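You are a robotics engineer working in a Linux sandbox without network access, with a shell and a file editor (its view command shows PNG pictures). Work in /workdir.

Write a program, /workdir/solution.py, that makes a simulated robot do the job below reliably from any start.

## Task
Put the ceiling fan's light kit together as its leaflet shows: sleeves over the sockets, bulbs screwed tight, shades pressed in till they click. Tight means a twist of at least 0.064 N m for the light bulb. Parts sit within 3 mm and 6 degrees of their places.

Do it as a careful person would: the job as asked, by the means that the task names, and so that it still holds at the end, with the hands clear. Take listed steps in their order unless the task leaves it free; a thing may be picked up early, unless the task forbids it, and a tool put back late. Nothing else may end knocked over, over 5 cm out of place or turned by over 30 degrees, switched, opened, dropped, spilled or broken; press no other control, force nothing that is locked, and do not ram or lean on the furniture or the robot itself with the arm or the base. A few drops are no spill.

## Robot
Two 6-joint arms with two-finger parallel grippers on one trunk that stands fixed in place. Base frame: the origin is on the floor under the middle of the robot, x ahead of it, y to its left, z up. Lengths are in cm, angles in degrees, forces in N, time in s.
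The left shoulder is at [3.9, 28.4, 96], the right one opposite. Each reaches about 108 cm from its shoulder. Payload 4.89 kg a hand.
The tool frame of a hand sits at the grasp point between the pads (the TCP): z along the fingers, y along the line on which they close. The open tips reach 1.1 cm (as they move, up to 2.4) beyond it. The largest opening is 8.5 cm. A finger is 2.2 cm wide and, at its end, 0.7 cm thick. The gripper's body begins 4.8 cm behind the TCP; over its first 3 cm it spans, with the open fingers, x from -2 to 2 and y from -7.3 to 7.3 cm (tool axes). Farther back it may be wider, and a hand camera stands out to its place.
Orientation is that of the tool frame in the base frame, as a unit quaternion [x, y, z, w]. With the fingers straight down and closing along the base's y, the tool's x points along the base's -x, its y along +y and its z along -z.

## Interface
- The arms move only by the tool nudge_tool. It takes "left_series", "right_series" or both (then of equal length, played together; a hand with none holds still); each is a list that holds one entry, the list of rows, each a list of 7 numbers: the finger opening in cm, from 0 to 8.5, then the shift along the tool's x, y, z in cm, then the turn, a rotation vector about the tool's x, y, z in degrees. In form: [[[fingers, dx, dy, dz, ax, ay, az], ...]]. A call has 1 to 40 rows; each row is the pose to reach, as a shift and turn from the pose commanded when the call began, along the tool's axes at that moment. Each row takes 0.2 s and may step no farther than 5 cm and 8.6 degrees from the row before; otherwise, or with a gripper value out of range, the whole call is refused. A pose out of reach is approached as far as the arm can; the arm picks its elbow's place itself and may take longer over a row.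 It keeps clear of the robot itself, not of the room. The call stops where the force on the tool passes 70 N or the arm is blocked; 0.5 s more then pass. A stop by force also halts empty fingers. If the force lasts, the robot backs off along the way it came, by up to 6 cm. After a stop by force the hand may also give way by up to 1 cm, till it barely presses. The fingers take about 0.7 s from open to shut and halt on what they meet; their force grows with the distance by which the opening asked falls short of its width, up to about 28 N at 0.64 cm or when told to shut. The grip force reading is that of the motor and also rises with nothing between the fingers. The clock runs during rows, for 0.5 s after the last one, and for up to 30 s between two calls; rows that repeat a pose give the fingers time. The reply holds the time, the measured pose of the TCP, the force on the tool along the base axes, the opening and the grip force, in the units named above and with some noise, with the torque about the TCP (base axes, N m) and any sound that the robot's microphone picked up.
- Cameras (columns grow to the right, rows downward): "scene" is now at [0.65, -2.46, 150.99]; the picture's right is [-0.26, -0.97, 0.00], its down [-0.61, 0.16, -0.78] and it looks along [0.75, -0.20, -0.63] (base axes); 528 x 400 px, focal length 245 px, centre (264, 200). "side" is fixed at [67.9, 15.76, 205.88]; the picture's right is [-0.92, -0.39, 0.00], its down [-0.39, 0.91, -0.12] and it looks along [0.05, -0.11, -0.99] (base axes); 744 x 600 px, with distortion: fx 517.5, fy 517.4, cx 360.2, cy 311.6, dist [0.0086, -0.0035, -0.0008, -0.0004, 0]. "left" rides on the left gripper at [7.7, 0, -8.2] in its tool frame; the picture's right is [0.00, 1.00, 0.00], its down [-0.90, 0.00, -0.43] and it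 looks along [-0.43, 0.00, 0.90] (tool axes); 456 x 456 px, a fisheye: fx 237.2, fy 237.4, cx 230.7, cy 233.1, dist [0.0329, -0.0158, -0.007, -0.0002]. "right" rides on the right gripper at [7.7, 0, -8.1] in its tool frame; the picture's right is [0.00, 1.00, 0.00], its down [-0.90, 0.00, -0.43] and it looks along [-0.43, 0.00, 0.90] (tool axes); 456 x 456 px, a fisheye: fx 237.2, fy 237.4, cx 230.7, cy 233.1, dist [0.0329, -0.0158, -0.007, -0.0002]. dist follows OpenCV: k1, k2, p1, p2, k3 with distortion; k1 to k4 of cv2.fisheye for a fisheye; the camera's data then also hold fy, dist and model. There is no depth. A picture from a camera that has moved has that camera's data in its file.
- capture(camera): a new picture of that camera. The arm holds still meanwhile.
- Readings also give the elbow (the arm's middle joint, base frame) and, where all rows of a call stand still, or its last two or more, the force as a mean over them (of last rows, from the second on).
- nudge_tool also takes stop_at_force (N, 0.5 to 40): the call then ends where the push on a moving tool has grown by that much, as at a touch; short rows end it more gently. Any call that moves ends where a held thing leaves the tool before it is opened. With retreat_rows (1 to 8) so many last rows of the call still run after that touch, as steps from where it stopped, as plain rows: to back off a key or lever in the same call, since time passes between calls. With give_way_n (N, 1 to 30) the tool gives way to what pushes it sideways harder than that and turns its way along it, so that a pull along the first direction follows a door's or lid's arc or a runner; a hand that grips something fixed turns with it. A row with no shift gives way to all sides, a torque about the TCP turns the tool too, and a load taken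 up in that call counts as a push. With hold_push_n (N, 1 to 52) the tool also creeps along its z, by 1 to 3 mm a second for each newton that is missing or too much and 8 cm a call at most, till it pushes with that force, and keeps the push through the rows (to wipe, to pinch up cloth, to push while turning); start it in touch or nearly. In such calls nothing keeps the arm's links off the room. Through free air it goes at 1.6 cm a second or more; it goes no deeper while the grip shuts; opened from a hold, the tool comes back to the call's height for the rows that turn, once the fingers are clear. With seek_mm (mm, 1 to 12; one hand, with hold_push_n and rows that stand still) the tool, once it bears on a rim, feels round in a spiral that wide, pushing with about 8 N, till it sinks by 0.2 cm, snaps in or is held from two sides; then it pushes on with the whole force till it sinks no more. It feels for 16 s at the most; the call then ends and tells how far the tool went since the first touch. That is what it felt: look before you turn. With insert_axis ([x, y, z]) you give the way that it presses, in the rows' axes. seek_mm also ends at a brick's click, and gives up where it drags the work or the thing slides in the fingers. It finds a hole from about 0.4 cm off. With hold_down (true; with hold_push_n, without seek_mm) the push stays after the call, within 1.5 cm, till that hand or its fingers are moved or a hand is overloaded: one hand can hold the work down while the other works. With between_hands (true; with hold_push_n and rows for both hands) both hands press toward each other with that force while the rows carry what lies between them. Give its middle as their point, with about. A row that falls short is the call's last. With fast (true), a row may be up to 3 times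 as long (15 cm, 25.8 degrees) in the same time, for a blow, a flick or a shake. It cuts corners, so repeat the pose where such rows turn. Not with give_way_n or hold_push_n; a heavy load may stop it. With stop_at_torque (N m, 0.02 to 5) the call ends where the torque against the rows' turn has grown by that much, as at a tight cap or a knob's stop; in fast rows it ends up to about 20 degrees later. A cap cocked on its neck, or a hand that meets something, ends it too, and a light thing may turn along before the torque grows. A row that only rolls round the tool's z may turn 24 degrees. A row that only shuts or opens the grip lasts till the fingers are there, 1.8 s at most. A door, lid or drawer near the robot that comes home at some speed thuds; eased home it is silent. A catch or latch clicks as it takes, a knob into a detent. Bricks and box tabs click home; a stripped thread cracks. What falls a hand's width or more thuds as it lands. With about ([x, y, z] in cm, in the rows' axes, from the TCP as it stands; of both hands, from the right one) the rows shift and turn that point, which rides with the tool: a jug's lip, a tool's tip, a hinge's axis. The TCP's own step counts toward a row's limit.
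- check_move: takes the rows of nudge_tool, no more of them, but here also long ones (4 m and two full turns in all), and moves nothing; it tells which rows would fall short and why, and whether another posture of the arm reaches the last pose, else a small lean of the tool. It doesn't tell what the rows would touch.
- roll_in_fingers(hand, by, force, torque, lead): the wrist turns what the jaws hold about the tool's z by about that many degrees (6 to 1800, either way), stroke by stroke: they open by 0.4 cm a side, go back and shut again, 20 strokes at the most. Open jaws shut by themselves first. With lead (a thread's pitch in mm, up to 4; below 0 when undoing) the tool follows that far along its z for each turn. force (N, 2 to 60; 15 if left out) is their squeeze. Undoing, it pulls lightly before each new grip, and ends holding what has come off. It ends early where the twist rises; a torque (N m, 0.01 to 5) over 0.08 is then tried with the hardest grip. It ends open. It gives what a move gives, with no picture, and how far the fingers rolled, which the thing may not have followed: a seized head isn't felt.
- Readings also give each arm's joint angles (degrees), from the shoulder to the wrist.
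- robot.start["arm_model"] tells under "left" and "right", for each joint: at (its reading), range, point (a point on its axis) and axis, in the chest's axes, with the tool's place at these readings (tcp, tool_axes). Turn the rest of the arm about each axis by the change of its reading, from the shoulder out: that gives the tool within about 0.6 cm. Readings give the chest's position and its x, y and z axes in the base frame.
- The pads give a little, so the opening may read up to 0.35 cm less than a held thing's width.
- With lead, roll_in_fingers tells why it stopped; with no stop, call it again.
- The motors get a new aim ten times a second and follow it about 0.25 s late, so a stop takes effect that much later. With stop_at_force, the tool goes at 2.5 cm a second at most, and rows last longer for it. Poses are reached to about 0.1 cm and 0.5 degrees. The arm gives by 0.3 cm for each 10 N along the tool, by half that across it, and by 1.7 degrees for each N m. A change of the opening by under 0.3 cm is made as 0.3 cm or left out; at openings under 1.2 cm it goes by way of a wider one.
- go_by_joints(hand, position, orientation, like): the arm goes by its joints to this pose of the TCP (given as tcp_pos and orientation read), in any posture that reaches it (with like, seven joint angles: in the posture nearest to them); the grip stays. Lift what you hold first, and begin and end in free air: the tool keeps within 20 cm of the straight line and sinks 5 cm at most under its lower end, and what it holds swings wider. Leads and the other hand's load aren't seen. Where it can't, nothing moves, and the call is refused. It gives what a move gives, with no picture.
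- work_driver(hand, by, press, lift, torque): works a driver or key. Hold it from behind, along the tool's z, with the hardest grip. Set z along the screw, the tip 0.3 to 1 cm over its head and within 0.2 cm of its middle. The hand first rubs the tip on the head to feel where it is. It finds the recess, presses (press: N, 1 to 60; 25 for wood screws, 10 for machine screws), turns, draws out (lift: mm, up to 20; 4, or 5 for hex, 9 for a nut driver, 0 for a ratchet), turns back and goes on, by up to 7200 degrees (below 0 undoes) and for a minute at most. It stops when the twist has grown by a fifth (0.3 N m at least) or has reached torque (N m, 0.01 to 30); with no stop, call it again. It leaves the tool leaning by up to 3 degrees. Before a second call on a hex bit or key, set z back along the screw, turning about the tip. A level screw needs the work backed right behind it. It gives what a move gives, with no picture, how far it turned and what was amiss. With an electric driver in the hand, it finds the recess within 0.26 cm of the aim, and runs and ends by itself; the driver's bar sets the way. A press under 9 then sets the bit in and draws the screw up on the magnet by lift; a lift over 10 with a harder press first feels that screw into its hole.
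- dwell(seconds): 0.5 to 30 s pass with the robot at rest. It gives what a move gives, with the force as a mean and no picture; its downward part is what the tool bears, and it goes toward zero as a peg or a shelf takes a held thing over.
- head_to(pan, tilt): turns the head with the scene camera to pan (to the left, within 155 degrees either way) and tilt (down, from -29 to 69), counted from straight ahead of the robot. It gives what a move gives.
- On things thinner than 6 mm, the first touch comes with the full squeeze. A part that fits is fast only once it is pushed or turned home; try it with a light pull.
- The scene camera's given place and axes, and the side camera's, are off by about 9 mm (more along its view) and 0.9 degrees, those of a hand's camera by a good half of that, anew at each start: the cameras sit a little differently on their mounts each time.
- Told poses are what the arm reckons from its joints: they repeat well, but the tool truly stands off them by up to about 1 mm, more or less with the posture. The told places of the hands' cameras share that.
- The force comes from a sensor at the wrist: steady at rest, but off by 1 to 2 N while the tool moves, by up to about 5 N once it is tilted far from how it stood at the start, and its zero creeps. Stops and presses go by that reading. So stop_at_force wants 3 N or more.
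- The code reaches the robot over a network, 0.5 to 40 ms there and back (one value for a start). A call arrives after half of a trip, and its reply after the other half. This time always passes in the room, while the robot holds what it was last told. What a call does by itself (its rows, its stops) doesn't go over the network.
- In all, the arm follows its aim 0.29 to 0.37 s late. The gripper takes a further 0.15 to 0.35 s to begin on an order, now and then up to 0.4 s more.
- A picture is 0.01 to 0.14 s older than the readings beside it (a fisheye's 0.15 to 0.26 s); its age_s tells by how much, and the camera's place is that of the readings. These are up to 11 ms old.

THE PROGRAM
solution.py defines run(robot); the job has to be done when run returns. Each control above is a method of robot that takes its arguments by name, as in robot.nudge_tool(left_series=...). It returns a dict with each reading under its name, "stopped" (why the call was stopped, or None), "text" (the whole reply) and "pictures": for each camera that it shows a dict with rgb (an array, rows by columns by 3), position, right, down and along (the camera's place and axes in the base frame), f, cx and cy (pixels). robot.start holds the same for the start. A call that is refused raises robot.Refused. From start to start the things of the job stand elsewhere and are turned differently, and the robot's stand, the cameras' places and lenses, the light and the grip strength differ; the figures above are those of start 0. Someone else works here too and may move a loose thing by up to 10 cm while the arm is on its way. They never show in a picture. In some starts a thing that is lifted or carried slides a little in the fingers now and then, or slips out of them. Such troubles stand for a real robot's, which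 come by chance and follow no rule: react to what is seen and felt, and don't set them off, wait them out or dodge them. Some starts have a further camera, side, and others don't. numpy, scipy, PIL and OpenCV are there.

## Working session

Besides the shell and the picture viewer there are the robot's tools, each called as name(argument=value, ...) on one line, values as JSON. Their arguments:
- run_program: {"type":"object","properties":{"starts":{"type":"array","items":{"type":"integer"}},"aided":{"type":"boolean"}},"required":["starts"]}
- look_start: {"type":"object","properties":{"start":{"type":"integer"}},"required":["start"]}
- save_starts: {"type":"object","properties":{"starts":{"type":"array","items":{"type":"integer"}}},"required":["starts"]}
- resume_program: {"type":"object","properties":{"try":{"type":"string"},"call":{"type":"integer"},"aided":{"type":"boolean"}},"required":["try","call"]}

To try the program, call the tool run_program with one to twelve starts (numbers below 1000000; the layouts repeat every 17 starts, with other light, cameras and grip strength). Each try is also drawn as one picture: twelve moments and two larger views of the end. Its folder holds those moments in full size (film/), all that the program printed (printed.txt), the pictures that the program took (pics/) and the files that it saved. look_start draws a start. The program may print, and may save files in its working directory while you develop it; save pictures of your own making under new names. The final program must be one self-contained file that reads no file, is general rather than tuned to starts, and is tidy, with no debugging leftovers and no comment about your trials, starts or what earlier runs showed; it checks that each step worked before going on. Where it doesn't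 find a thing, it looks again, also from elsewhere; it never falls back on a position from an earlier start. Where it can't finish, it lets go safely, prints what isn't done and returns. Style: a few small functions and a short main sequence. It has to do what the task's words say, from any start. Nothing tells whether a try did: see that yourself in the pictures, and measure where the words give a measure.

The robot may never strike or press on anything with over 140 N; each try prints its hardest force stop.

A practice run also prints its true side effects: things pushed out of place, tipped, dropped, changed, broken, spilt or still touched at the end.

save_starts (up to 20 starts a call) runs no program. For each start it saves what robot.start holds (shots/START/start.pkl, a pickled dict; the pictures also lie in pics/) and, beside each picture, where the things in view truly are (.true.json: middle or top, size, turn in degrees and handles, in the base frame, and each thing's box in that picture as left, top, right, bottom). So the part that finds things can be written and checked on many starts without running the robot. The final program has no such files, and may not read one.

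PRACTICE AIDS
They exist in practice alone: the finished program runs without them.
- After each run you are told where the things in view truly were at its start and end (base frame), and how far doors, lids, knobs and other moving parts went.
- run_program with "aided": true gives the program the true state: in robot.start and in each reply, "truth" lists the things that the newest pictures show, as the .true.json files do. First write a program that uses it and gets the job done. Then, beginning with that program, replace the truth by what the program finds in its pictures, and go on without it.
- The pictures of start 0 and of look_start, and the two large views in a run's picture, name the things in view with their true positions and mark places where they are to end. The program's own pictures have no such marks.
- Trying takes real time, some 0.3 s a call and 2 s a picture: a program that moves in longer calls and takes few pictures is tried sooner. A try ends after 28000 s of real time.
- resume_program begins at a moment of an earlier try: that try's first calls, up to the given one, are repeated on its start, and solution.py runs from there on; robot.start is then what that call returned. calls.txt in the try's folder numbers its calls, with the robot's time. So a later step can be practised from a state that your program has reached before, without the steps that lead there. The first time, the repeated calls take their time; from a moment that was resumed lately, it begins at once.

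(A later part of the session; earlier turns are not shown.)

resume_program(try="runs/007_start0", call=82, aided=true)

```text
start 0: the program ran to its end; ended at 290 s after 49 calls; force stops 0; side effects: none; picture: runs/013_start0/film.png
truly, at the start (base frame, cm): fan light fitter middle [81.9, -18.0, 89.6], turned -102.0 degrees; socket sleeve middle [71.0, 16.3, 87.5], turned -15.0 degrees; socket sleeve middle [69.5, 10.3, 87.5], turned -11.0 degrees; socket sleeve middle [100.6, 15.0, 87.5], turned -28.0 degrees; light bulb middle [71.6, 3.9, 90.5], turned -9.0 degrees; bell shade middle [74.9, -38.2, 90.2], turned 5.0 degrees; light bulb middle [78.0, 2.9, 90.5], turned -9.0 degrees; bell shade middle [94.4, -37.1, 90.2], turned -7.0 degrees; light bulb middle [84.4, 1.8, 90.5], turned -9.0 degrees; bell shade middle [74.6, -53.0, 90.2], turned -26.0 degrees; light kit leaflet middle [84.9, 38.7, 99.1], turned -90.0 degrees
truly, at the end (base frame, cm): fan light fitter middle [82.1, -17.6, 89.6], turned -99.0 degrees; socket sleeve middle [71.0, 16.3, 87.5], turned -15.0 degrees; socket sleeve middle [77.1, -9.6, 91.5], turned 73.0 degrees; socket sleeve middle [100.6, 15.0, 87.5], turned -28.0 degrees; light bulb middle [77.2, -9.6, 96.0], turned 4.0 degrees; bell shade middle [77.8, -9.6, 94.9], turned 19.0 degrees; light bulb middle [78.0, 2.9, 90.5], turned -9.0 degrees; bell shade middle [94.4, -37.1, 90.2], turned -7.0 degrees; light bulb middle [84.4, 1.8, 90.5], turned -9.0 degrees; bell shade middle [74.6, -53.0, 90.2], turned -26.0 degrees; bulb holder middle [78.0, 2.9, 86.9], turned -99.0 degrees; hall chest first centre drawer middle [79.9, -3.0, 72.1], slid to 0.0 (shut 0.0, open 30.0)
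truly, parts that move: hall chest first centre drawer slides from 0 (shut) to 300 (open) mm: 0 at the start, 0 to 0 on the way, 0 at the end; hall chest first right drawer slides from 0 (shut) to 300 (open) mm: 0 at the start, 0 to 0 on the way, 0 at the end; hall chest second centre drawer slides from 0 (shut) to 300 (open) mm: 0 at the start, 0 to 0 on the way, 0 at the end
 [] [([76.9, -9.5, 94.4], 15.0, 5)] [([77.3, -9.6, 96.0], 3.0, 0)]
[72.81 -9.52 96.88] [-5.5 -0.3 14.9] [0.3, -0.1, 0.07] 0.64 [] [([76.9, -9.5, 94.4], 15.0, 6)] [([77.3, -9.6, 96.0], 3.0, 0)]
[72.79 -9.54 96.89] [-2.7 -0.6  8. ] [0.29, -0.1, 0.11] 0.64 [] [([76.9, -9.6, 94.4], 15.0, 6)] [([77.3, -9.6, 96.0], 3.0, 0)]
[72.73 -9.54 97.01] [-0.6 -1.1  2.5] [0.06, -0.2, 0.09] 0.64 [] [([76.9, -9.6, 94.6], 15.0, 6)] [([77.3, -9.6, 96.0], 3.0, 0)]
[72.68 -9.54 97.11] [-0.2 -1.1  1.8] [0.11, -0.1, 0.1] 0.64 [] [([76.8, -9.6, 94.7], 15.0, 6)] [([77.3, -9.6, 96.0], 3.0, 0)]
[72.65 -9.53 97.12] [-0.1 -0.9  0.9] [0.09, -0.07, 0.09] 0.64 [] [([76.8, -9.6, 94.7], 15.0, 5)] [([77.3, -9.6, 96.0], 3.0, 0)]
[72.67 -9.62 97.18] [ 1.   0.3 -1.6] [0.17, -0.09, 0.12] 0.64 [] [([76.8, -9.6, 94.7], 15.0, 6)] [([77.3, -9.6, 96.0], 3.0, 0)]
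[72.65 -9.57 97.31] [ 1.  -0.3 -2.4] [0.16, -0.23, 0.13] 0.64 [] [([76.7, -9.6, 94.9], 15.0, 6)] [([77.3, -9.6, 96.0], 3.0, 0)]
[72.57 -9.54 97.43] [ 1.5 -0.9 -2.2] [0.13, -0.24, 0.08] 0.64 [] [([76.7, -9.6, 95.0], 15.0, 6)] [([77.3, -9.6, 96.0], 3.0, 0)]
[72.56 -9.56 97.54] [ 0.  -0.3 -2. ] [0.09, -0.14, 0.06] 0.64 [] [([76.7, -9.6, 95.1], 15.0, 5)] [([77.2, -9.6, 96.0], 3.0, 0)]
[72.55 -9.52 97.71] [ 0.9 -0.7 -2.4] [0.11, -0.27, 0.07] 0.64 [] [([76.7, -9.6, 95.2], 15.0, 6)] [([77.2, -9.6, 96.0], 3.0, 0)]
[72.47 -9.59 97.8 ] [ 1.8 -0.3 -1.7] [0.23, -0.27, 0.15] 0.64 [] [([76.6, -9.6, 95.4], 15.0, 6)] [([77.2, -9.6, 96.0], 4.0, 0)]
[72.39 -9.56 97.97] [-0.9 -1.3 -1.9] [0.19, -0.15, 0.11] 0.64 [] [([76.5, -9.6, 95.5], 15.0, 5)] [([77.2, -9.6, 96.0], 4.0, 0)]
[72.41 -9.57 98.16] [-0.6 -1.1 -2.2] [0.17, -0.14, 0.08] 0.64 [] [([76.5, -9.6, 95.7], 15.0, 5)] [([77.2, -9.6, 96.0], 4.0, 0)]
[72.31 -9.54 98.32] [-0.7 -0.8 -1.6] [0.12, -0.09, 0.07] 0.64 [] [([76.4, -9.6, 95.8], 15.0, 5)] [([77.2, -9.6, 96.0], 4.0, 0)]
[72.35 -9.57 98.39] [-0.9 -0.8 -2.1] [0.12, -0.16, 0.06] 0.64 [] [([76.4, -9.6, 95.9], 15.0, 5)] [([77.2, -9.6, 96.0], 4.0, 0)]
[72.21 -9.62 98.57] [-0.4 -0.8 -2. ] [0.14, -0.1, 0.05] 0.64 [] [([76.3, -9.7, 96.1], 15.0, 5)] [([77.2, -9.6, 96.0], 4.0, 0)]
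[72.21 -9.62 98.62] [ 0.  -0.5 -2.1] [0.11, -0.13, 0.05] 2.48 [] [([76.7, -9.7, 95.3], 15.0, 8)] [([77.2, -9.6, 96.0], 4.0, 0)]
[ 69.63  -9.58 102.9 ] [-0.7 -0.7 -1.9] [0.12, -0.16, 0.06] 2.48 [] [([77.8, -9.6, 94.9], 19.0, 21)] [([77.2, -9.6, 96.0], 4.0, 0)]
[([77.8, -9.6, 94.9], 19.0, 21), ([94.4, -37.1, 90.2], -7.0, 0), ([74.6, -53.0, 90.2], -26.0, 0)] [([82.1, -17.6, 89.6], -99.0, 0)]
```

```bash
cd /workdir; D=$(ls -d runs/* | tail -1); cut -c1-200 $D/printed.txt | head -16
```

```text
in t 225.8 p [72.32 -9.56 98.55] F [-0.7 -1.1 -1. ] T [0.15, -0.12, 0.13] gap 3.0 0.1 J [18.8, 26.4, 0.0, 93.7, 149.4, 99.7, 106.4]  
grip t 227.7 p [72.41 -9.59 98.58] F [ 1.7 -0.7 -1.3] T [0.12, -0.48, 0.07] gap 0.64 27.0 J [18.8, 26.4, 0.0, 93.9, 150.3, 99.9, 106.4]  
[72.42 -9.57 98.55] [-1.2 -1.1  5.1] [0.14, -0.49, 0.08] 0.64 [] [([77.1, -9.6, 94.3], 11.0, 0)] [([77.1, -9.6, 96.0], 4.0, 0)]
[72.47 -9.57 98.53] [-3.1 -1.7 11.8] [0.12, -0.57, 0.06] 0.64 [] [([77.2, -9.6, 94.3], 11.0, 0)] [([77.1, -9.6, 96.0], 4.0, 0)]
[72.5  -9.58 98.52] [-7.1 -1.8 17.7] [0.05, -0.59, 0.03] 0.64 [] [([77.2, -9.6, 94.3], 11.0, 0)] [([77.1, -9.6, 96.0], 4.0, 0)]
[72.46 -9.55 98.47] [-9.  -2.2 20.5] [0.06, -0.63, 0.06] 0.64 [] [([77.2, -9.6, 94.3], 11.0, 0)] [([77.2, -9.6, 96.0], 4.0, 0)]
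[72.62 -9.53 98.33] [-5.6 -1.2 22.4] [-0.01, -0.56, -0.01] 0.6 [] [([77.3, -9.5, 94.2], 11.0, 0)] [([77.2, -9.6, 96.0], 4.0, 0)]
[72.65 -9.52 98.31] [-7.  -2.2 24.4] [0.0, -0.57, 0.02] 0.6 [] [([77.3, -9.5, 94.2], 11.0, 0)] [([77.2, -9.6, 96.0], 4.0, 0)]
[72.69 -9.48 98.24] [-7.3 -1.8 26.7] [0.04, -0.59, -0.03] 0.6 [] [([77.3, -9.5, 94.2], 11.0, 0)] [([77.2, -9.6, 96.0], 4.0, 0)]
[72.72 -9.48 98.18] [-7.   0.3 28.9] [0.02, -0.52, -0.11] 0.56 [] [([77.3, -9.5, 94.2], 11.0, 0)] [([77.2, -9.6, 96.0], 4.0, 0)]
[72.72 -9.48 98.18] [-7.3 -0.2 31.4] [0.05, -0.5, -0.08] 0.56 [] [([77.3, -9.5, 94.2], 11.0, 0)] [([77.2, -9.6, 96.0], 4.0, 0)]
[72.78 -9.45 97.85] [-6.2 -0.6 31. ] [0.18, -0.24, -0.06] 0.52 [] [([77.2, -9.5, 94.2], 13.0, 1)] [([77.2, -9.6, 96.0], 4.0, 0)]
[72.77 -9.45 97.85] [-6.9 -0.1 33.6] [0.1, -0.27, -0.08] 0.52 [] [([77.2, -9.5, 94.2], 13.0, 1)] [([77.2, -9.6, 96.0], 4.0, 0)]
[72.77 -9.46 97.84] [-9.9 -0.3 37.5] [0.1, -0.25, -0.07] 0.52 [] [([77.2, -9.5, 94.2], 13.0, 1)] [([77.2, -9.6, 96.0], 4.0, 0)]
[72.78 -9.44 97.84] [-10.8  -2.5  40.9] [0.06, -0.19, -0.07] 0.52 [] [([77.2, -9.5, 94.2], 13.0, 1)] [([77.2, -9.6, 96.0], 4.0, 0)]
[72.82 -9.44 97.82] [-13.2  -2.3  44.1] [-0.01, -0.09, -0.14] 0.52 [] [([77.2, -9.5, 94.2], 13.0, 1)] [([77.2, -9.6, 96.0], 4.0, 0)]
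```

```bash
cd /workdir; ls; ls dev runs; cat dev/base.py; cat dev/t7.py
```

```text
dev
pics
runs
shots
solution.py
start0
summ.py
dev:
base.py
geo.py
mont.py
o1.py
o2.py
o3.py
o4.py
t1.py
t2.py
t3.py
t4.py
t5.py
t6.py
t7.py
x0.npy

runs:
002_start0
003_start0
004_start0
005_start0
006_start0
007_start0
008_start0
009_start0
010_start0
011_start0
012_start0
013_start0
import numpy as np, cv2, pickle
from scipy.spatial.transform import Rotation as Rot

def down(yaw=0.0, pitch=0.0):
    return Rot.from_euler('z', yaw, degrees=True) * Rot.from_euler('y', -pitch, degrees=True) * Rot.from_quat([0, 1, 0, 0])

class Hand:
    def __init__(s, robot, side):
        s.robot, s.side = robot, side
        s.take(robot.start if "left_tcp_pos" in robot.start else robot.dwell(seconds=0.5)); s.sync(); s.gap = min(8.5, s.r[side + "_finger_gap"])
    def take(s, r):
        s.r = r
        s.mp = np.array(r[s.side + '_tcp_pos'], float); s.mR = Rot.from_quat(r[s.side + '_orientation'])
        s.F = np.array(r[s.side + '_ft_force'], float)
        return r
    def sync(s):
        s.p, s.R = s.mp.copy(), s.mR
    def go(s, p=None, R=None, gap=None, step=4.0, turn=8.0, hold=0, **kw):
        p = s.p if p is None else np.array(p, float); R = s.R if R is None else R
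        if gap is not None: s.gap = gap
        while True:
            d = s.R.inv().apply(p - s.p); a = (s.R.inv() * R).as_rotvec(degrees=True)
            n = max(1, int(np.ceil(np.linalg.norm(d) / step)), int(np.ceil(np.linalg.norm(a) / turn)))
            m = min(n, 40 - hold)
            rows = [[s.gap, *(d * k / n), *(a * k / n)] for k in range(1, m + 1)]
            rows += [rows[-1]] * hold
            r = s.take(s.robot.nudge_tool(**{s.side + '_series': [[[float(x) for x in row] for row in rows]]}, **kw))
            if r['stopped']:
                s.sync(); return r
            s.p = s.p + s.R.apply(d * m / n); s.R = s.R * Rot.from_rotvec(a * m / n, degrees=True)
            if np.linalg.norm(s.p - s.mp) > 0.5 and not kw:
                print('SHORT', s.p, s.mp, r['text'][:300]); s.sync(); return r
            if m == n: return r
    def log(s, tag):
        r = s.r; k = s.side
        print(tag, 't', r['time_s'], 'p', s.mp, 'F', s.F, 'T', r[k + '_wrist_torque'], 'gap', r[k + '_finger_gap'], r[k + '_grip_force'], 'J', r[k + '_joint angles'], 'STOP' if r['stopped'] else '', r['stopped'] or '')
    def shot(s, name=None, cam=None):
        r = s.robot.capture(camera=cam or s.side)
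        pic = r['pictures'][cam or s.side]
        if name:
            pickle.dump(dict(pic=pic, truth=r.get('truth'), p=s.mp, q=s.mR.as_quat(), gap=s.r[s.side + '_finger_gap']), open(name + '.pkl', 'wb'))
        return pic
def extra(r):
    skip = ('time_s', 'left_', 'right_', 'chest', 'head pan', 'left joints', 'right joints')
    return [l for l in r['text'].split('\n') if not l.startswith(skip)]
def tr(r, name):
    return [(t['centre'], t['yaw'], t['tilt']) for t in r.get('truth', []) if name in t['name'] and 'holder' not in t['name']]
def still(H, n=2, **kw):
    r = H.take(H.robot.nudge_tool(**{H.side + '_series': [[[H.gap, 0, 0, 0, 0, 0, 0]] * n]}, **kw)); H.sync(); return r
def tool(az, tilt, roll=0.0):
    return down(az, tilt) * Rot.from_euler('z', roll, degrees=True)
def socks(r):
    t = [t for t in r['truth'] if 'fitter' in t['name']][0]
    u = np.radians(t['yaw'] + 90); hub = np.array(t['centre'][:2]) - 2.05 * np.array([np.cos(u), np.sin(u)])
    return hub, [hub + 8.2 * np.array([np.cos(u + k * 2 * np.pi / 3), np.sin(u + k * 2 * np.pi / 3)]) for k in range(3)]
ANG, TILT, FMAX = 15, 31, 52
def show(R, r): print(R.mp, R.F, r['right_wrist_torque'], r['right_finger_gap'], [e[:40] for e in extra(r)], tr(r, 'shade')[:1], tr(r, 'bulb')[:1])
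def run(robot):
    R = Hand(robot, 'right')
    Q = tool(0, TILT, 90); z = Q.apply([0, 0, 1]); c = np.array([77.15, -9.6, 90.0]); g = np.array([-4.8, 0, 8.55])
    R.go(c + g - 5 * z, Q, gap=3); R.go(c + g, step=1, stop_at_force=4); R.log('in')
    R.go(gap=0, hold=2); R.log('grip'); r = robot.capture(camera='right')
    d = np.array([np.sin(np.radians(ANG)), 0, -np.cos(np.radians(ANG))]); n = 0
    for k in range(20):
        r = R.go(R.p + (0.2 if k > 2 else 0.4) * d, hold=3, stop_at_force=35); show(R, r)
        if n or 'heard' in r['text']: n += 1
        if n > 1 or R.F[2] > FMAX: break
    R.shot('pushed')
    for k in range(20):
        r = R.go(R.p - (0.4 if R.F[2] > 6 else 0.15) * d, hold=3, stop_at_force=35); show(R, r)
        if R.F[2] < -8 or R.mp[2] > 98.9: break
    show(R, R.go(gap=2.5, hold=2, stop_at_force=35)); R.sync(); show(R, R.go(R.p - 5 * z)); R.shot('left'); r = robot.capture(camera='right'); print(tr(r, 'shade'), tr(r, 'fitter'))
```

```bash
cd /workdir; cat dev/geo.py; cat dev/mont.py; cat summ.py; cat shots/0/pics/*right*.true.json | head -150
```

```text
import numpy as np, cv2, pickle
from scipy.spatial.transform import Rotation as Rot
def project(pic, P):
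    c = (np.asarray(P, float) - pic['position']) @ np.array([pic['right'], pic['down'], pic['along']]).T
    r = np.hypot(c[..., 0], c[..., 1]) + 1e-9; th = np.arctan2(r, c[..., 2]); k = pic['dist']
    d = th * (1 + k[0]*th**2 + k[1]*th**4 + k[2]*th**6 + k[3]*th**8) / r
    return np.stack([pic['cx'] + pic['f'] * d * c[..., 0], pic['cy'] + pic['fy'] * d * c[..., 1]], -1)
def circle(c, r, z, n=90):
    a = np.linspace(0, 2*np.pi, n)
    return np.stack([c[0] + r*np.cos(a), c[1] + r*np.sin(a), np.full(n, z)], -1)
def flat(pic, c, z, half, res):
    g = np.arange(-half, half + 1e-6, res)
    X, Y = np.meshgrid(c[0] + g, c[1] + g, indexing='ij')
    uv = project(pic, np.stack([X, Y, np.full_like(X, z)], -1)).astype(np.float32)
    return cv2.remap(pic['rgb'], uv[..., 0], uv[..., 1], cv2.INTER_CUBIC)
from scipy.ndimage import map_coordinates
from scipy.optimize import least_squares
def fixed(d, x):
    """picture with camera-mount correction x (shift, rotvec in camera axes)"""
    A = np.array([d['right'], d['down'], d['along']]).T
    B = A @ Rot.from_rotvec(x[3:6]).as_matrix()
    return dict(d, position=d['position'] + A @ x[:3], right=B[:, 0], down=B[:, 1], along=B[:, 2])
def sample(img, uv):
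    return map_coordinates(img, [uv[..., 1], uv[..., 0]], order=1, mode='nearest')
def ringscore(pic, img, C, z, r, w):
    a = np.linspace(0, 2*np.pi, 32, endpoint=False); U = np.stack([np.cos(a), np.sin(a), 0*a], -1)
    C3 = np.concatenate([C, np.full(C.shape[:-1] + (1,), z)], -1)[..., None, :]
    v = [sample(img, project(pic, C3 + U * q)) for q in (r - w, r, r + w)]
    return (v[1] - (v[0] + v[2]) / 2).mean(-1)
def findring(pic, c, z, r, w, span=0.7):
    img = np.log(pic['rgb'][..., :2].astype(float).mean(-1) + 20)
    c = np.array(c[:2], float)
    for s in (span, 0.1, 0.02):
        g = np.linspace(-s, s, 15 if s == span else 9); C = c + np.stack(np.meshgrid(g, g, indexing='ij'), -1)
        sc = ringscore(pic, img, C, z, r, w); i = np.unravel_index(sc.argmax(), sc.shape); c = C[i]
    return c, sc.max()
def ring3(c, lean, r, a):
    n = Rot.from_rotvec([-lean[1], lean[0], 0])
    return c + n.apply(np.stack([np.cos(a), np.sin(a), 0*a], -1) * np.asarray(r)[..., None])
def rimfit(pic, c, r=5.1, free=(0,1,2,3,4), lean=(0,0), spans=(0.9,0.4,0.25)):
    img = np.log(cv2.GaussianBlur(pic['rgb'].min(-1).astype(np.float32),(0,0),0.6) + 20)
    v = np.r_[c, lean].astype(float); a = np.linspace(0, 2*np.pi, 120, endpoint=False); free=list(free)
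    for span in spans:
        uv = project(pic, ring3(v[:3], v[3:], r, a)); t = np.roll(uv, -1, 0) - np.roll(uv, 1, 0)
        n = np.stack([t[:, 1], -t[:, 0]], -1); n /= np.linalg.norm(n, axis=1)[:, None]
        n *= np.sign((n * (uv - uv.mean(0))).sum())
        s = np.arange(-span*14, span*14, 0.25)
        prof = sample(img, uv[:, None] + n[:, None] * s[:, None]); g = prof[:, :-4] - prof[:, 4:]
        k = g.argmax(1); e = s[k + 2]; ok = g.max(1) > 0.06
        def res(w):
            u = v.copy(); u[free] = w
            return (((project(pic, ring3(u[:3], u[3:], r, a)) - uv) * n).sum(1) - e)[ok]
        f = least_squares(res, v[free], loss='cauchy', f_scale=0.4); v[free] = f.x
    return v, (np.abs(f.fun) < 0.7).sum() / len(a)
import sys,cv2,numpy as np,pickle
out=sys.argv[1]; cols=int(sys.argv[2]); sc=float(sys.argv[3]); ims=[]
for f in sys.argv[4:]:
    im=cv2.imread(f) if f.endswith('png') else pickle.load(open(f,'rb'))['pic']['rgb'][:,:,::-1]
    im=cv2.resize(np.ascontiguousarray(im),None,fx=sc,fy=sc,interpolation=cv2.INTER_CUBIC if sc>1 else cv2.INTER_AREA)
    cv2.putText(im,f.split('/')[-1][:-4],(3,16),0,0.55,(0,255,255),1); ims.append(im)
h=max(i.shape[0] for i in ims); w=max(i.shape[1] for i in ims)
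ims=[cv2.copyMakeBorder(i,0,h-i.shape[0],0,w-i.shape[1],0) for i in ims]
while len(ims)%cols: ims.append(ims[0]*0)
cv2.imwrite(out,np.vstack([np.hstack(ims[r:r+cols]) for r in range(0,len(ims),cols)]))
import pickle,json,glob,sys
for i in range(17):
    s=pickle.load(open(f'shots/{i}/start.pkl','rb'))
    print('== start',i,list(s['pictures']), 'L',s['left_tcp_pos'],s['left_orientation'],'R',s['right_tcp_pos'],s['right_orientation'],'head',s.get('head pan, tilt'),'chest',s['chest position'])
    print('   cams',{c:(p['rgb'].shape[:2],p['f']) for c,p in s['pictures'].items()})
    seen={}
    for f in glob.glob(f'shots/{i}/pics/*.true.json'):
        for t in json.load(open(f))['things']:
            seen[(t['name'],tuple(t['centre']))]=t
    for k in sorted(seen):
        t=seen[k]; print('    ',t['name'],t['centre'],t['size'],t['yaw'],t['foot_top_z'], {a:b for a,b in t.items() if a not in('name','centre','size','yaw','foot_top_z','box','tilt')})
{"time_s": 0.0, "things": [{"name": "fan light fitter", "centre": [81.9, -18.0, 89.6], "size": [20.2, 18.4, 7.6], "yaw": -102.0, "tilt": 0, "foot_top_z": [85.8, 93.4], "box": [229, 264, 309, 352]}, {"name": "socket sleeve", "centre": [71.0, 16.3, 87.5], "size": [2.4, 2.4, 3.5], "yaw": -15.0, "tilt": 0, "foot_top_z": [85.8, 89.3], "box": [414, 246, 431, 265]}, {"name": "socket sleeve", "centre": [69.5, 10.3, 87.5], "size": [2.4, 2.4, 3.5], "yaw": -11.0, "tilt": 0, "foot_top_z": [85.8, 89.3], "box": [398, 240, 416, 260]}, {"name": "socket sleeve", "centre": [100.6, 15.0, 87.5], "size": [2.4, 2.4, 3.5], "yaw": -28.0, "tilt": 0, "foot_top_z": [85.8, 89.3]}, {"name": "light bulb", "centre": [71.6, 3.9, 90.5], "size": [3.5, 3.5, 7.9], "yaw": -9.0, "tilt": 0, "foot_top_z": [86.6, 94.5], "box": [377, 257, 402, 283]}, {"name": "bell shade",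 "centre": [74.9, -38.2, 90.2], "size": [10.2, 10.2, 8.8], "yaw": 5.0, "tilt": 0, "foot_top_z": [85.8, 94.6], "box": [145, 263, 192, 325]}, {"name": "light bulb", "centre": [78.0, 2.9, 90.5], "size": [3.5, 3.5, 7.9], "yaw": -9.0, "tilt": 0, "foot_top_z": [86.6, 94.5], "box": [363, 282, 388, 311]}, {"name": "bell shade", "centre": [94.4, -37.1, 90.2], "size": [10.2, 10.2, 8.8], "yaw": -7.0, "tilt": 0, "foot_top_z": [85.8, 94.6], "box": [155, 330, 206, 381]}, {"name": "light bulb", "centre": [84.4, 1.8, 90.5], "size": [3.5, 3.5, 7.9], "yaw": -9.0, "tilt": 0, "foot_top_z": [86.6, 94.5], "box": [352, 306, 374, 331]}, {"name": "bell shade", "centre": [74.6, -53.0, 90.2], "size": [10.2, 10.2, 8.8], "yaw": -26.0, "tilt": 0, "foot_top_z": [85.8, 94.6], "box": [60, 258, 118, 320]}, {"name": "light kit leaflet", "centre": [84.9, 38.7, 99.1], "size": [42.0, 19.3, 26.5], "yaw": -90.0, "tilt": 0, "foot_top_z": [85.8, 112.3], "box": [363, 255, 499, 425]}]}
```

View /workdir/start0/pics/000_scene.png

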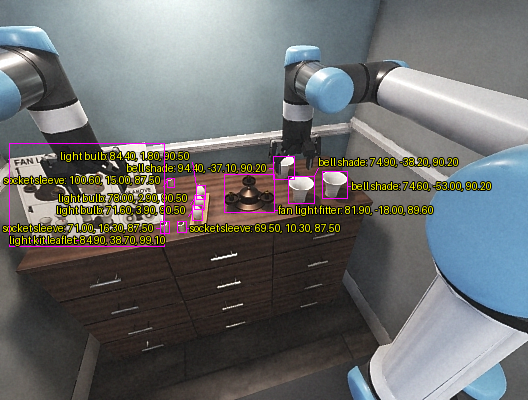

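```bash
cd /workdir; ls runs/013_start0 runs/012_start0 runs/007_start0; cat dev/t4.py; echo ------; cat dev/t5.py; echo -----; cat dev/t6.py; cat runs/009_start0/printed.txt | cut -c1-260 | head -80
```

```text
runs/007_start0:
above.pkl
calls.txt
down.pkl
film
film.png
grip.pkl
held.pkl
left.pkl
over.pkl
pics
pre.pkl
printed.txt
pushed.pkl
solution.py

runs/012_start0:
calls.txt
film
film.png
left.pkl
pics
printed.txt
pushed.pkl
solution.py

runs/013_start0:
calls.txt
film
film.png
left.pkl
pics
printed.txt
pushed.pkl
solution.py
def still(H, n=2, **kw):
    r = H.take(H.robot.nudge_tool(**{H.side + '_series': [[[H.gap, 0, 0, 0, 0, 0, 0]] * n]}, **kw)); H.sync(); return r
def run(robot):
    L, R = Hand(robot, 'left'), Hand(robot, 'right')
    L.go([45, 35, 120])
    R.go([69.5, 10.3, 104], down(-70), gap=4.5)
    R.go([69.5, 10.3, 90.0]); R.log('at sleeve')
    r = R.go(gap=2.1, hold=1); R.log('grip'); print(extra(r))
    R.go([69.5, 10.3, 103]); R.shot('held')
    R.go([77.27, -9.85, 103], down(0))
    R.go([77.27, -9.85, 98.2], hold=2); R.log('over'); R.shot('over')
    r = R.go([77.27, -9.85, 93.0], step=0.3, stop_at_force=4); R.log('down'); print(extra(r))
    r = still(R, hold_push_n=5, seek_mm=4); R.log('seek'); print(extra(r)); R.shot('down')
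    print(tr(robot.capture(camera='right'), 'sleeve'), tr(r, 'fitter'))
    R.go(gap=4.5, hold=1); R.go([77.27, -9.85, 102]); R.shot('after')
    print(tr(robot.capture(camera='right'), 'sleeve'))
    R.go([71.6, 3.9, 102], gap=5.5)
    R.go([71.6, 3.9, 91.7]); R.log('at bulb')
    r = R.go(gap=2.8, hold=1); R.log('grip'); print(extra(r))
    r = R.go([71.6, 3.9, 94], step=0.5); R.log('lift'); print(extra(r))
    R.go([71.6, 3.9, 101]); R.shot('bheld')
    R.go([77.27, -9.85, 101])
    R.go([77.27, -9.85, 99.0], hold=2); R.log('over'); R.shot('bover')
    r = R.go([77.27, -9.85, 96.0], step=0.15, stop_at_force=4); R.log('down'); print(extra(r)); R.shot('bdown')
    print(tr(robot.capture(camera='right'), 'bulb'))
    r = still(R, hold_push_n=5, seek_mm=4); R.log('seek'); print(extra(r)); R.shot('bseek')
    print(tr(robot.capture(camera='right'), 'bulb'), tr(r, 'fitter'))
    for k in range(8):
        r = robot.roll_in_fingers(hand='right', by=180, force=15, torque=0.08, lead=2.5); R.take(r); R.log('roll'); print(extra(r))
        r2 = robot.capture(camera='right'); print(tr(r2, 'bulb'), tr(r2, 'fitter'))
        if r['stopped']: break
    R.sync(); R.gap = 5.5; R.go(hold=1); R.go(R.p + [0, 0, 7]); R.shot('bafter')
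------
def run(robot):
    R = Hand.__new__(Hand); R.robot, R.side, R.gap = robot, 'right', 5.5
    R.take(robot.dwell(seconds=0.5)); R.sync()
    R.go(R.p + [0, 0, 3]); 
    Q = tool(0, 30, 90); z = Q.apply([0, 0, 1]); c = np.array([74.9, -38.2, 85.8]); g = np.array([-4.9, 0, 8.55])
    R.go(c + g - 6 * z + [0, 0, 6], Q, gap=3.0); R.go(c + g - 5 * z); R.log('pre'); R.shot('pre')
    R.go(c + g, step=1, stop_at_force=4); R.log('in'); print(extra(R.r))
    R.go(gap=0, hold=2); R.log('grip'); R.shot('grip'); print(tr(robot.capture(camera='right'), 'shade'))
    R.go(c + g + [0, 0, 2], step=1); R.take(robot.dwell(seconds=1)); R.log('lifted')
    R.go(c + g + [0, 0, 15.5]); R.shot('held'); r = robot.capture(camera='right'); print(tr(r, 'shade'))
    s = np.array([77.15, -9.6, 85.8])
    R.go(s + g + [0, 0, 15.5]); R.shot('above')
    R.go(s + g + [0, 0, 5.6], step=1.5, hold=2); R.shot('over'); R.log('over'); r = robot.capture(camera='right'); print(tr(r, 'shade'), tr(r, 'fitter'))
    r = R.go(s + g + [0, 0, 3], step=0.15, stop_at_force=4); R.log('down'); print(extra(r)); R.shot('down'); r = robot.capture(camera='right'); print(tr(r, 'shade'), tr(r, 'fitter'))
    for k in range(10):
        r = R.go(R.p - [0, 0, 0.15], hold=3, stop_at_force=35); R.log('push'); print(extra(r), tr(r, 'shade')[:1], tr(r, 'fitter'))
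        if 'click' in r['text']: break
    R.shot('pushed')
    R.go(R.p + [0, 0, 0.3], stop_at_force=35); R.go(gap=2.5, hold=2); R.go(R.p - 5 * z); R.shot('left'); r = robot.capture(camera='right'); print(tr(r, 'shade'), tr(r, 'fitter'))
-----
def run(robot):
    R = Hand(robot, 'right')
    R.go(R.p + [0, 0, 3]); 
    s = np.array([77.15, -9.6, 0])
    R.go(s + [0, 0, 106], down(0), gap=7.6, hold=2)
    R.go(s + [0, 0, 101]); R.log('pre')
    r = R.go(s + [0, 0, 98], step=0.15, stop_at_force=4); R.log('touch'); R.shot('touch')
    for k in range(16):
        r = R.go(R.p - [0, 0, 0.2], hold=3, stop_at_force=35); print(R.mp, R.F, r['right_finger_gap'], extra(r), tr(r, 'shade')[:1], tr(r, 'fitter'))
        if 'click' in r['text'] or R.F[2] > 50: break
    R.shot('pushed')
    R.sync(); R.go(s + [0, 0, 106]); R.shot('after'); r = robot.capture(camera='right'); print(tr(r, 'shade'), tr(r, 'fitter'))
pre t 227.0 p [ 77.16  -9.58 101.02] F [-0.8  0.  -0.2] T [-0.01, -0.11, 0.01] gap 7.6 0.1 J [14.6, 41.4, 0.0, 52.5, 93.5, 90.0, 14.6]  
touch t 229.9 p [77.17 -9.57 99.74] F [-0.7 -0.7  0.7] T [0.06, -0.1, 0.0] gap 7.6 0.0 J [14.6, 41.4, 0.0, 54.3, 95.5, 89.9, 14.6] STOP stopped in row 12 (right hand): the force on the tool changed by as much as was asked; the commanded pose now lies on the ro
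[77.17 -9.56 99.72] [-0.5  0.   3.2] 7.6 [] [([77.1, -9.6, 94.3], 10.0, 0)] [([82.1, -17.5, 89.6], -98.0, 0)]
[77.17 -9.54 99.64] [-1.  -0.3  5.6] 7.68 [] [([77.2, -9.6, 94.3], 10.0, 0)] [([82.1, -17.5, 89.6], -98.0, 0)]
[77.18 -9.63 99.43] [-0.9 -0.1  5.7] 7.76 [] [([77.2, -9.6, 94.3], 11.0, 0)] [([82.1, -17.5, 89.6], -98.0, 0)]
[77.14 -9.62 99.12] [-0.9 -1.2  4.5] 8.48 [] [([77.2, -9.6, 94.3], 11.0, 0)] [([82.1, -17.5, 89.6], -98.0, 0)]
[77.15 -9.69 99.4 ] [-0.3  0.3  1. ] 7.68 ['stopped in row 1 (right hand): the held thing left the tool; the commanded pose is now the measured one'] [([77.2, -9.6, 94.3], 11.0, 0)] [([82.1, -17.5, 89.6], -98.0, 0)]
[77.15 -9.73 99.38] [-0.7 -0.1  3.3] 7.72 [] [([77.2, -9.6, 94.3], 11.0, 0)] [([82.1, -17.5, 89.6], -98.0, 0)]
[77.16 -9.72 99.4 ] [-0.1 -0.1  5.5] 7.6 [] [([77.2, -9.6, 94.3], 11.0, 0)] [([82.1, -17.5, 89.6], -98.0, 0)]
[77.2  -9.8  99.39] [-2.5 -2.  12.9] 7.36 [] [([77.2, -9.6, 94.3], 11.0, 0)] [([82.1, -17.5, 89.6], -98.0, 0)]
[77.14 -9.82 99.29] [-1.8 -3.2 15. ] 7.47 [] [([77.1, -9.6, 94.3], 11.0, 1)] [([82.1, -17.5, 89.6], -98.0, 0)]
[77.15 -9.7  98.6 ] [-0.7 -0.4  5. ] 7.57 ['heard: snap'] [([77.1, -9.6, 94.2], 11.0, 0)] [([82.1, -17.5, 89.6], -98.0, 0)]
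[77.16 -9.7  98.5 ] [-1.  -1.   7.1] 7.64 [] [([77.1, -9.6, 94.2], 11.0, 0)] [([82.1, -17.5, 89.6], -98.0, 0)]
[77.16 -9.72 98.3 ] [-1.6 -0.4  7. ] 7.68 [] [([77.1, -9.6, 94.2], 11.0, 0)] [([82.1, -17.5, 89.6], -98.0, 0)]
[77.16 -9.7  98.01] [-1.3 -0.8  5. ] 7.68 [] [([77.1, -9.6, 94.2], 11.0, 0)] [([82.1, -17.5, 89.6], -98.0, 0)]
[77.21 -9.7  97.66] [-0.2  0.4  3.9] 7.72 [] [([77.1, -9.6, 94.2], 11.0, 0)] [([82.1, -17.5, 89.6], -98.0, 0)]
[77.15 -9.7  97.54] [-0.7 -0.5  3.7] 7.36 [] [([77.1, -9.6, 94.2], 11.0, 0)] [([82.1, -17.5, 89.6], -98.0, 0)]
[77.13 -9.71 97.32] [-0.8  0.1  3.6] 7.68 ['heard: pop'] [([77.1, -9.6, 94.2], 13.0, 0)] [([82.1, -17.5, 89.6], -98.0, 0)]
[([77.1, -9.6, 94.2], 14.0, 0), ([94.4, -37.1, 90.2], -7.0, 0), ([74.6, -53.0, 90.2], -26.0, 0)] [([82.1, -17.5, 89.6], -98.0, 0)]
```

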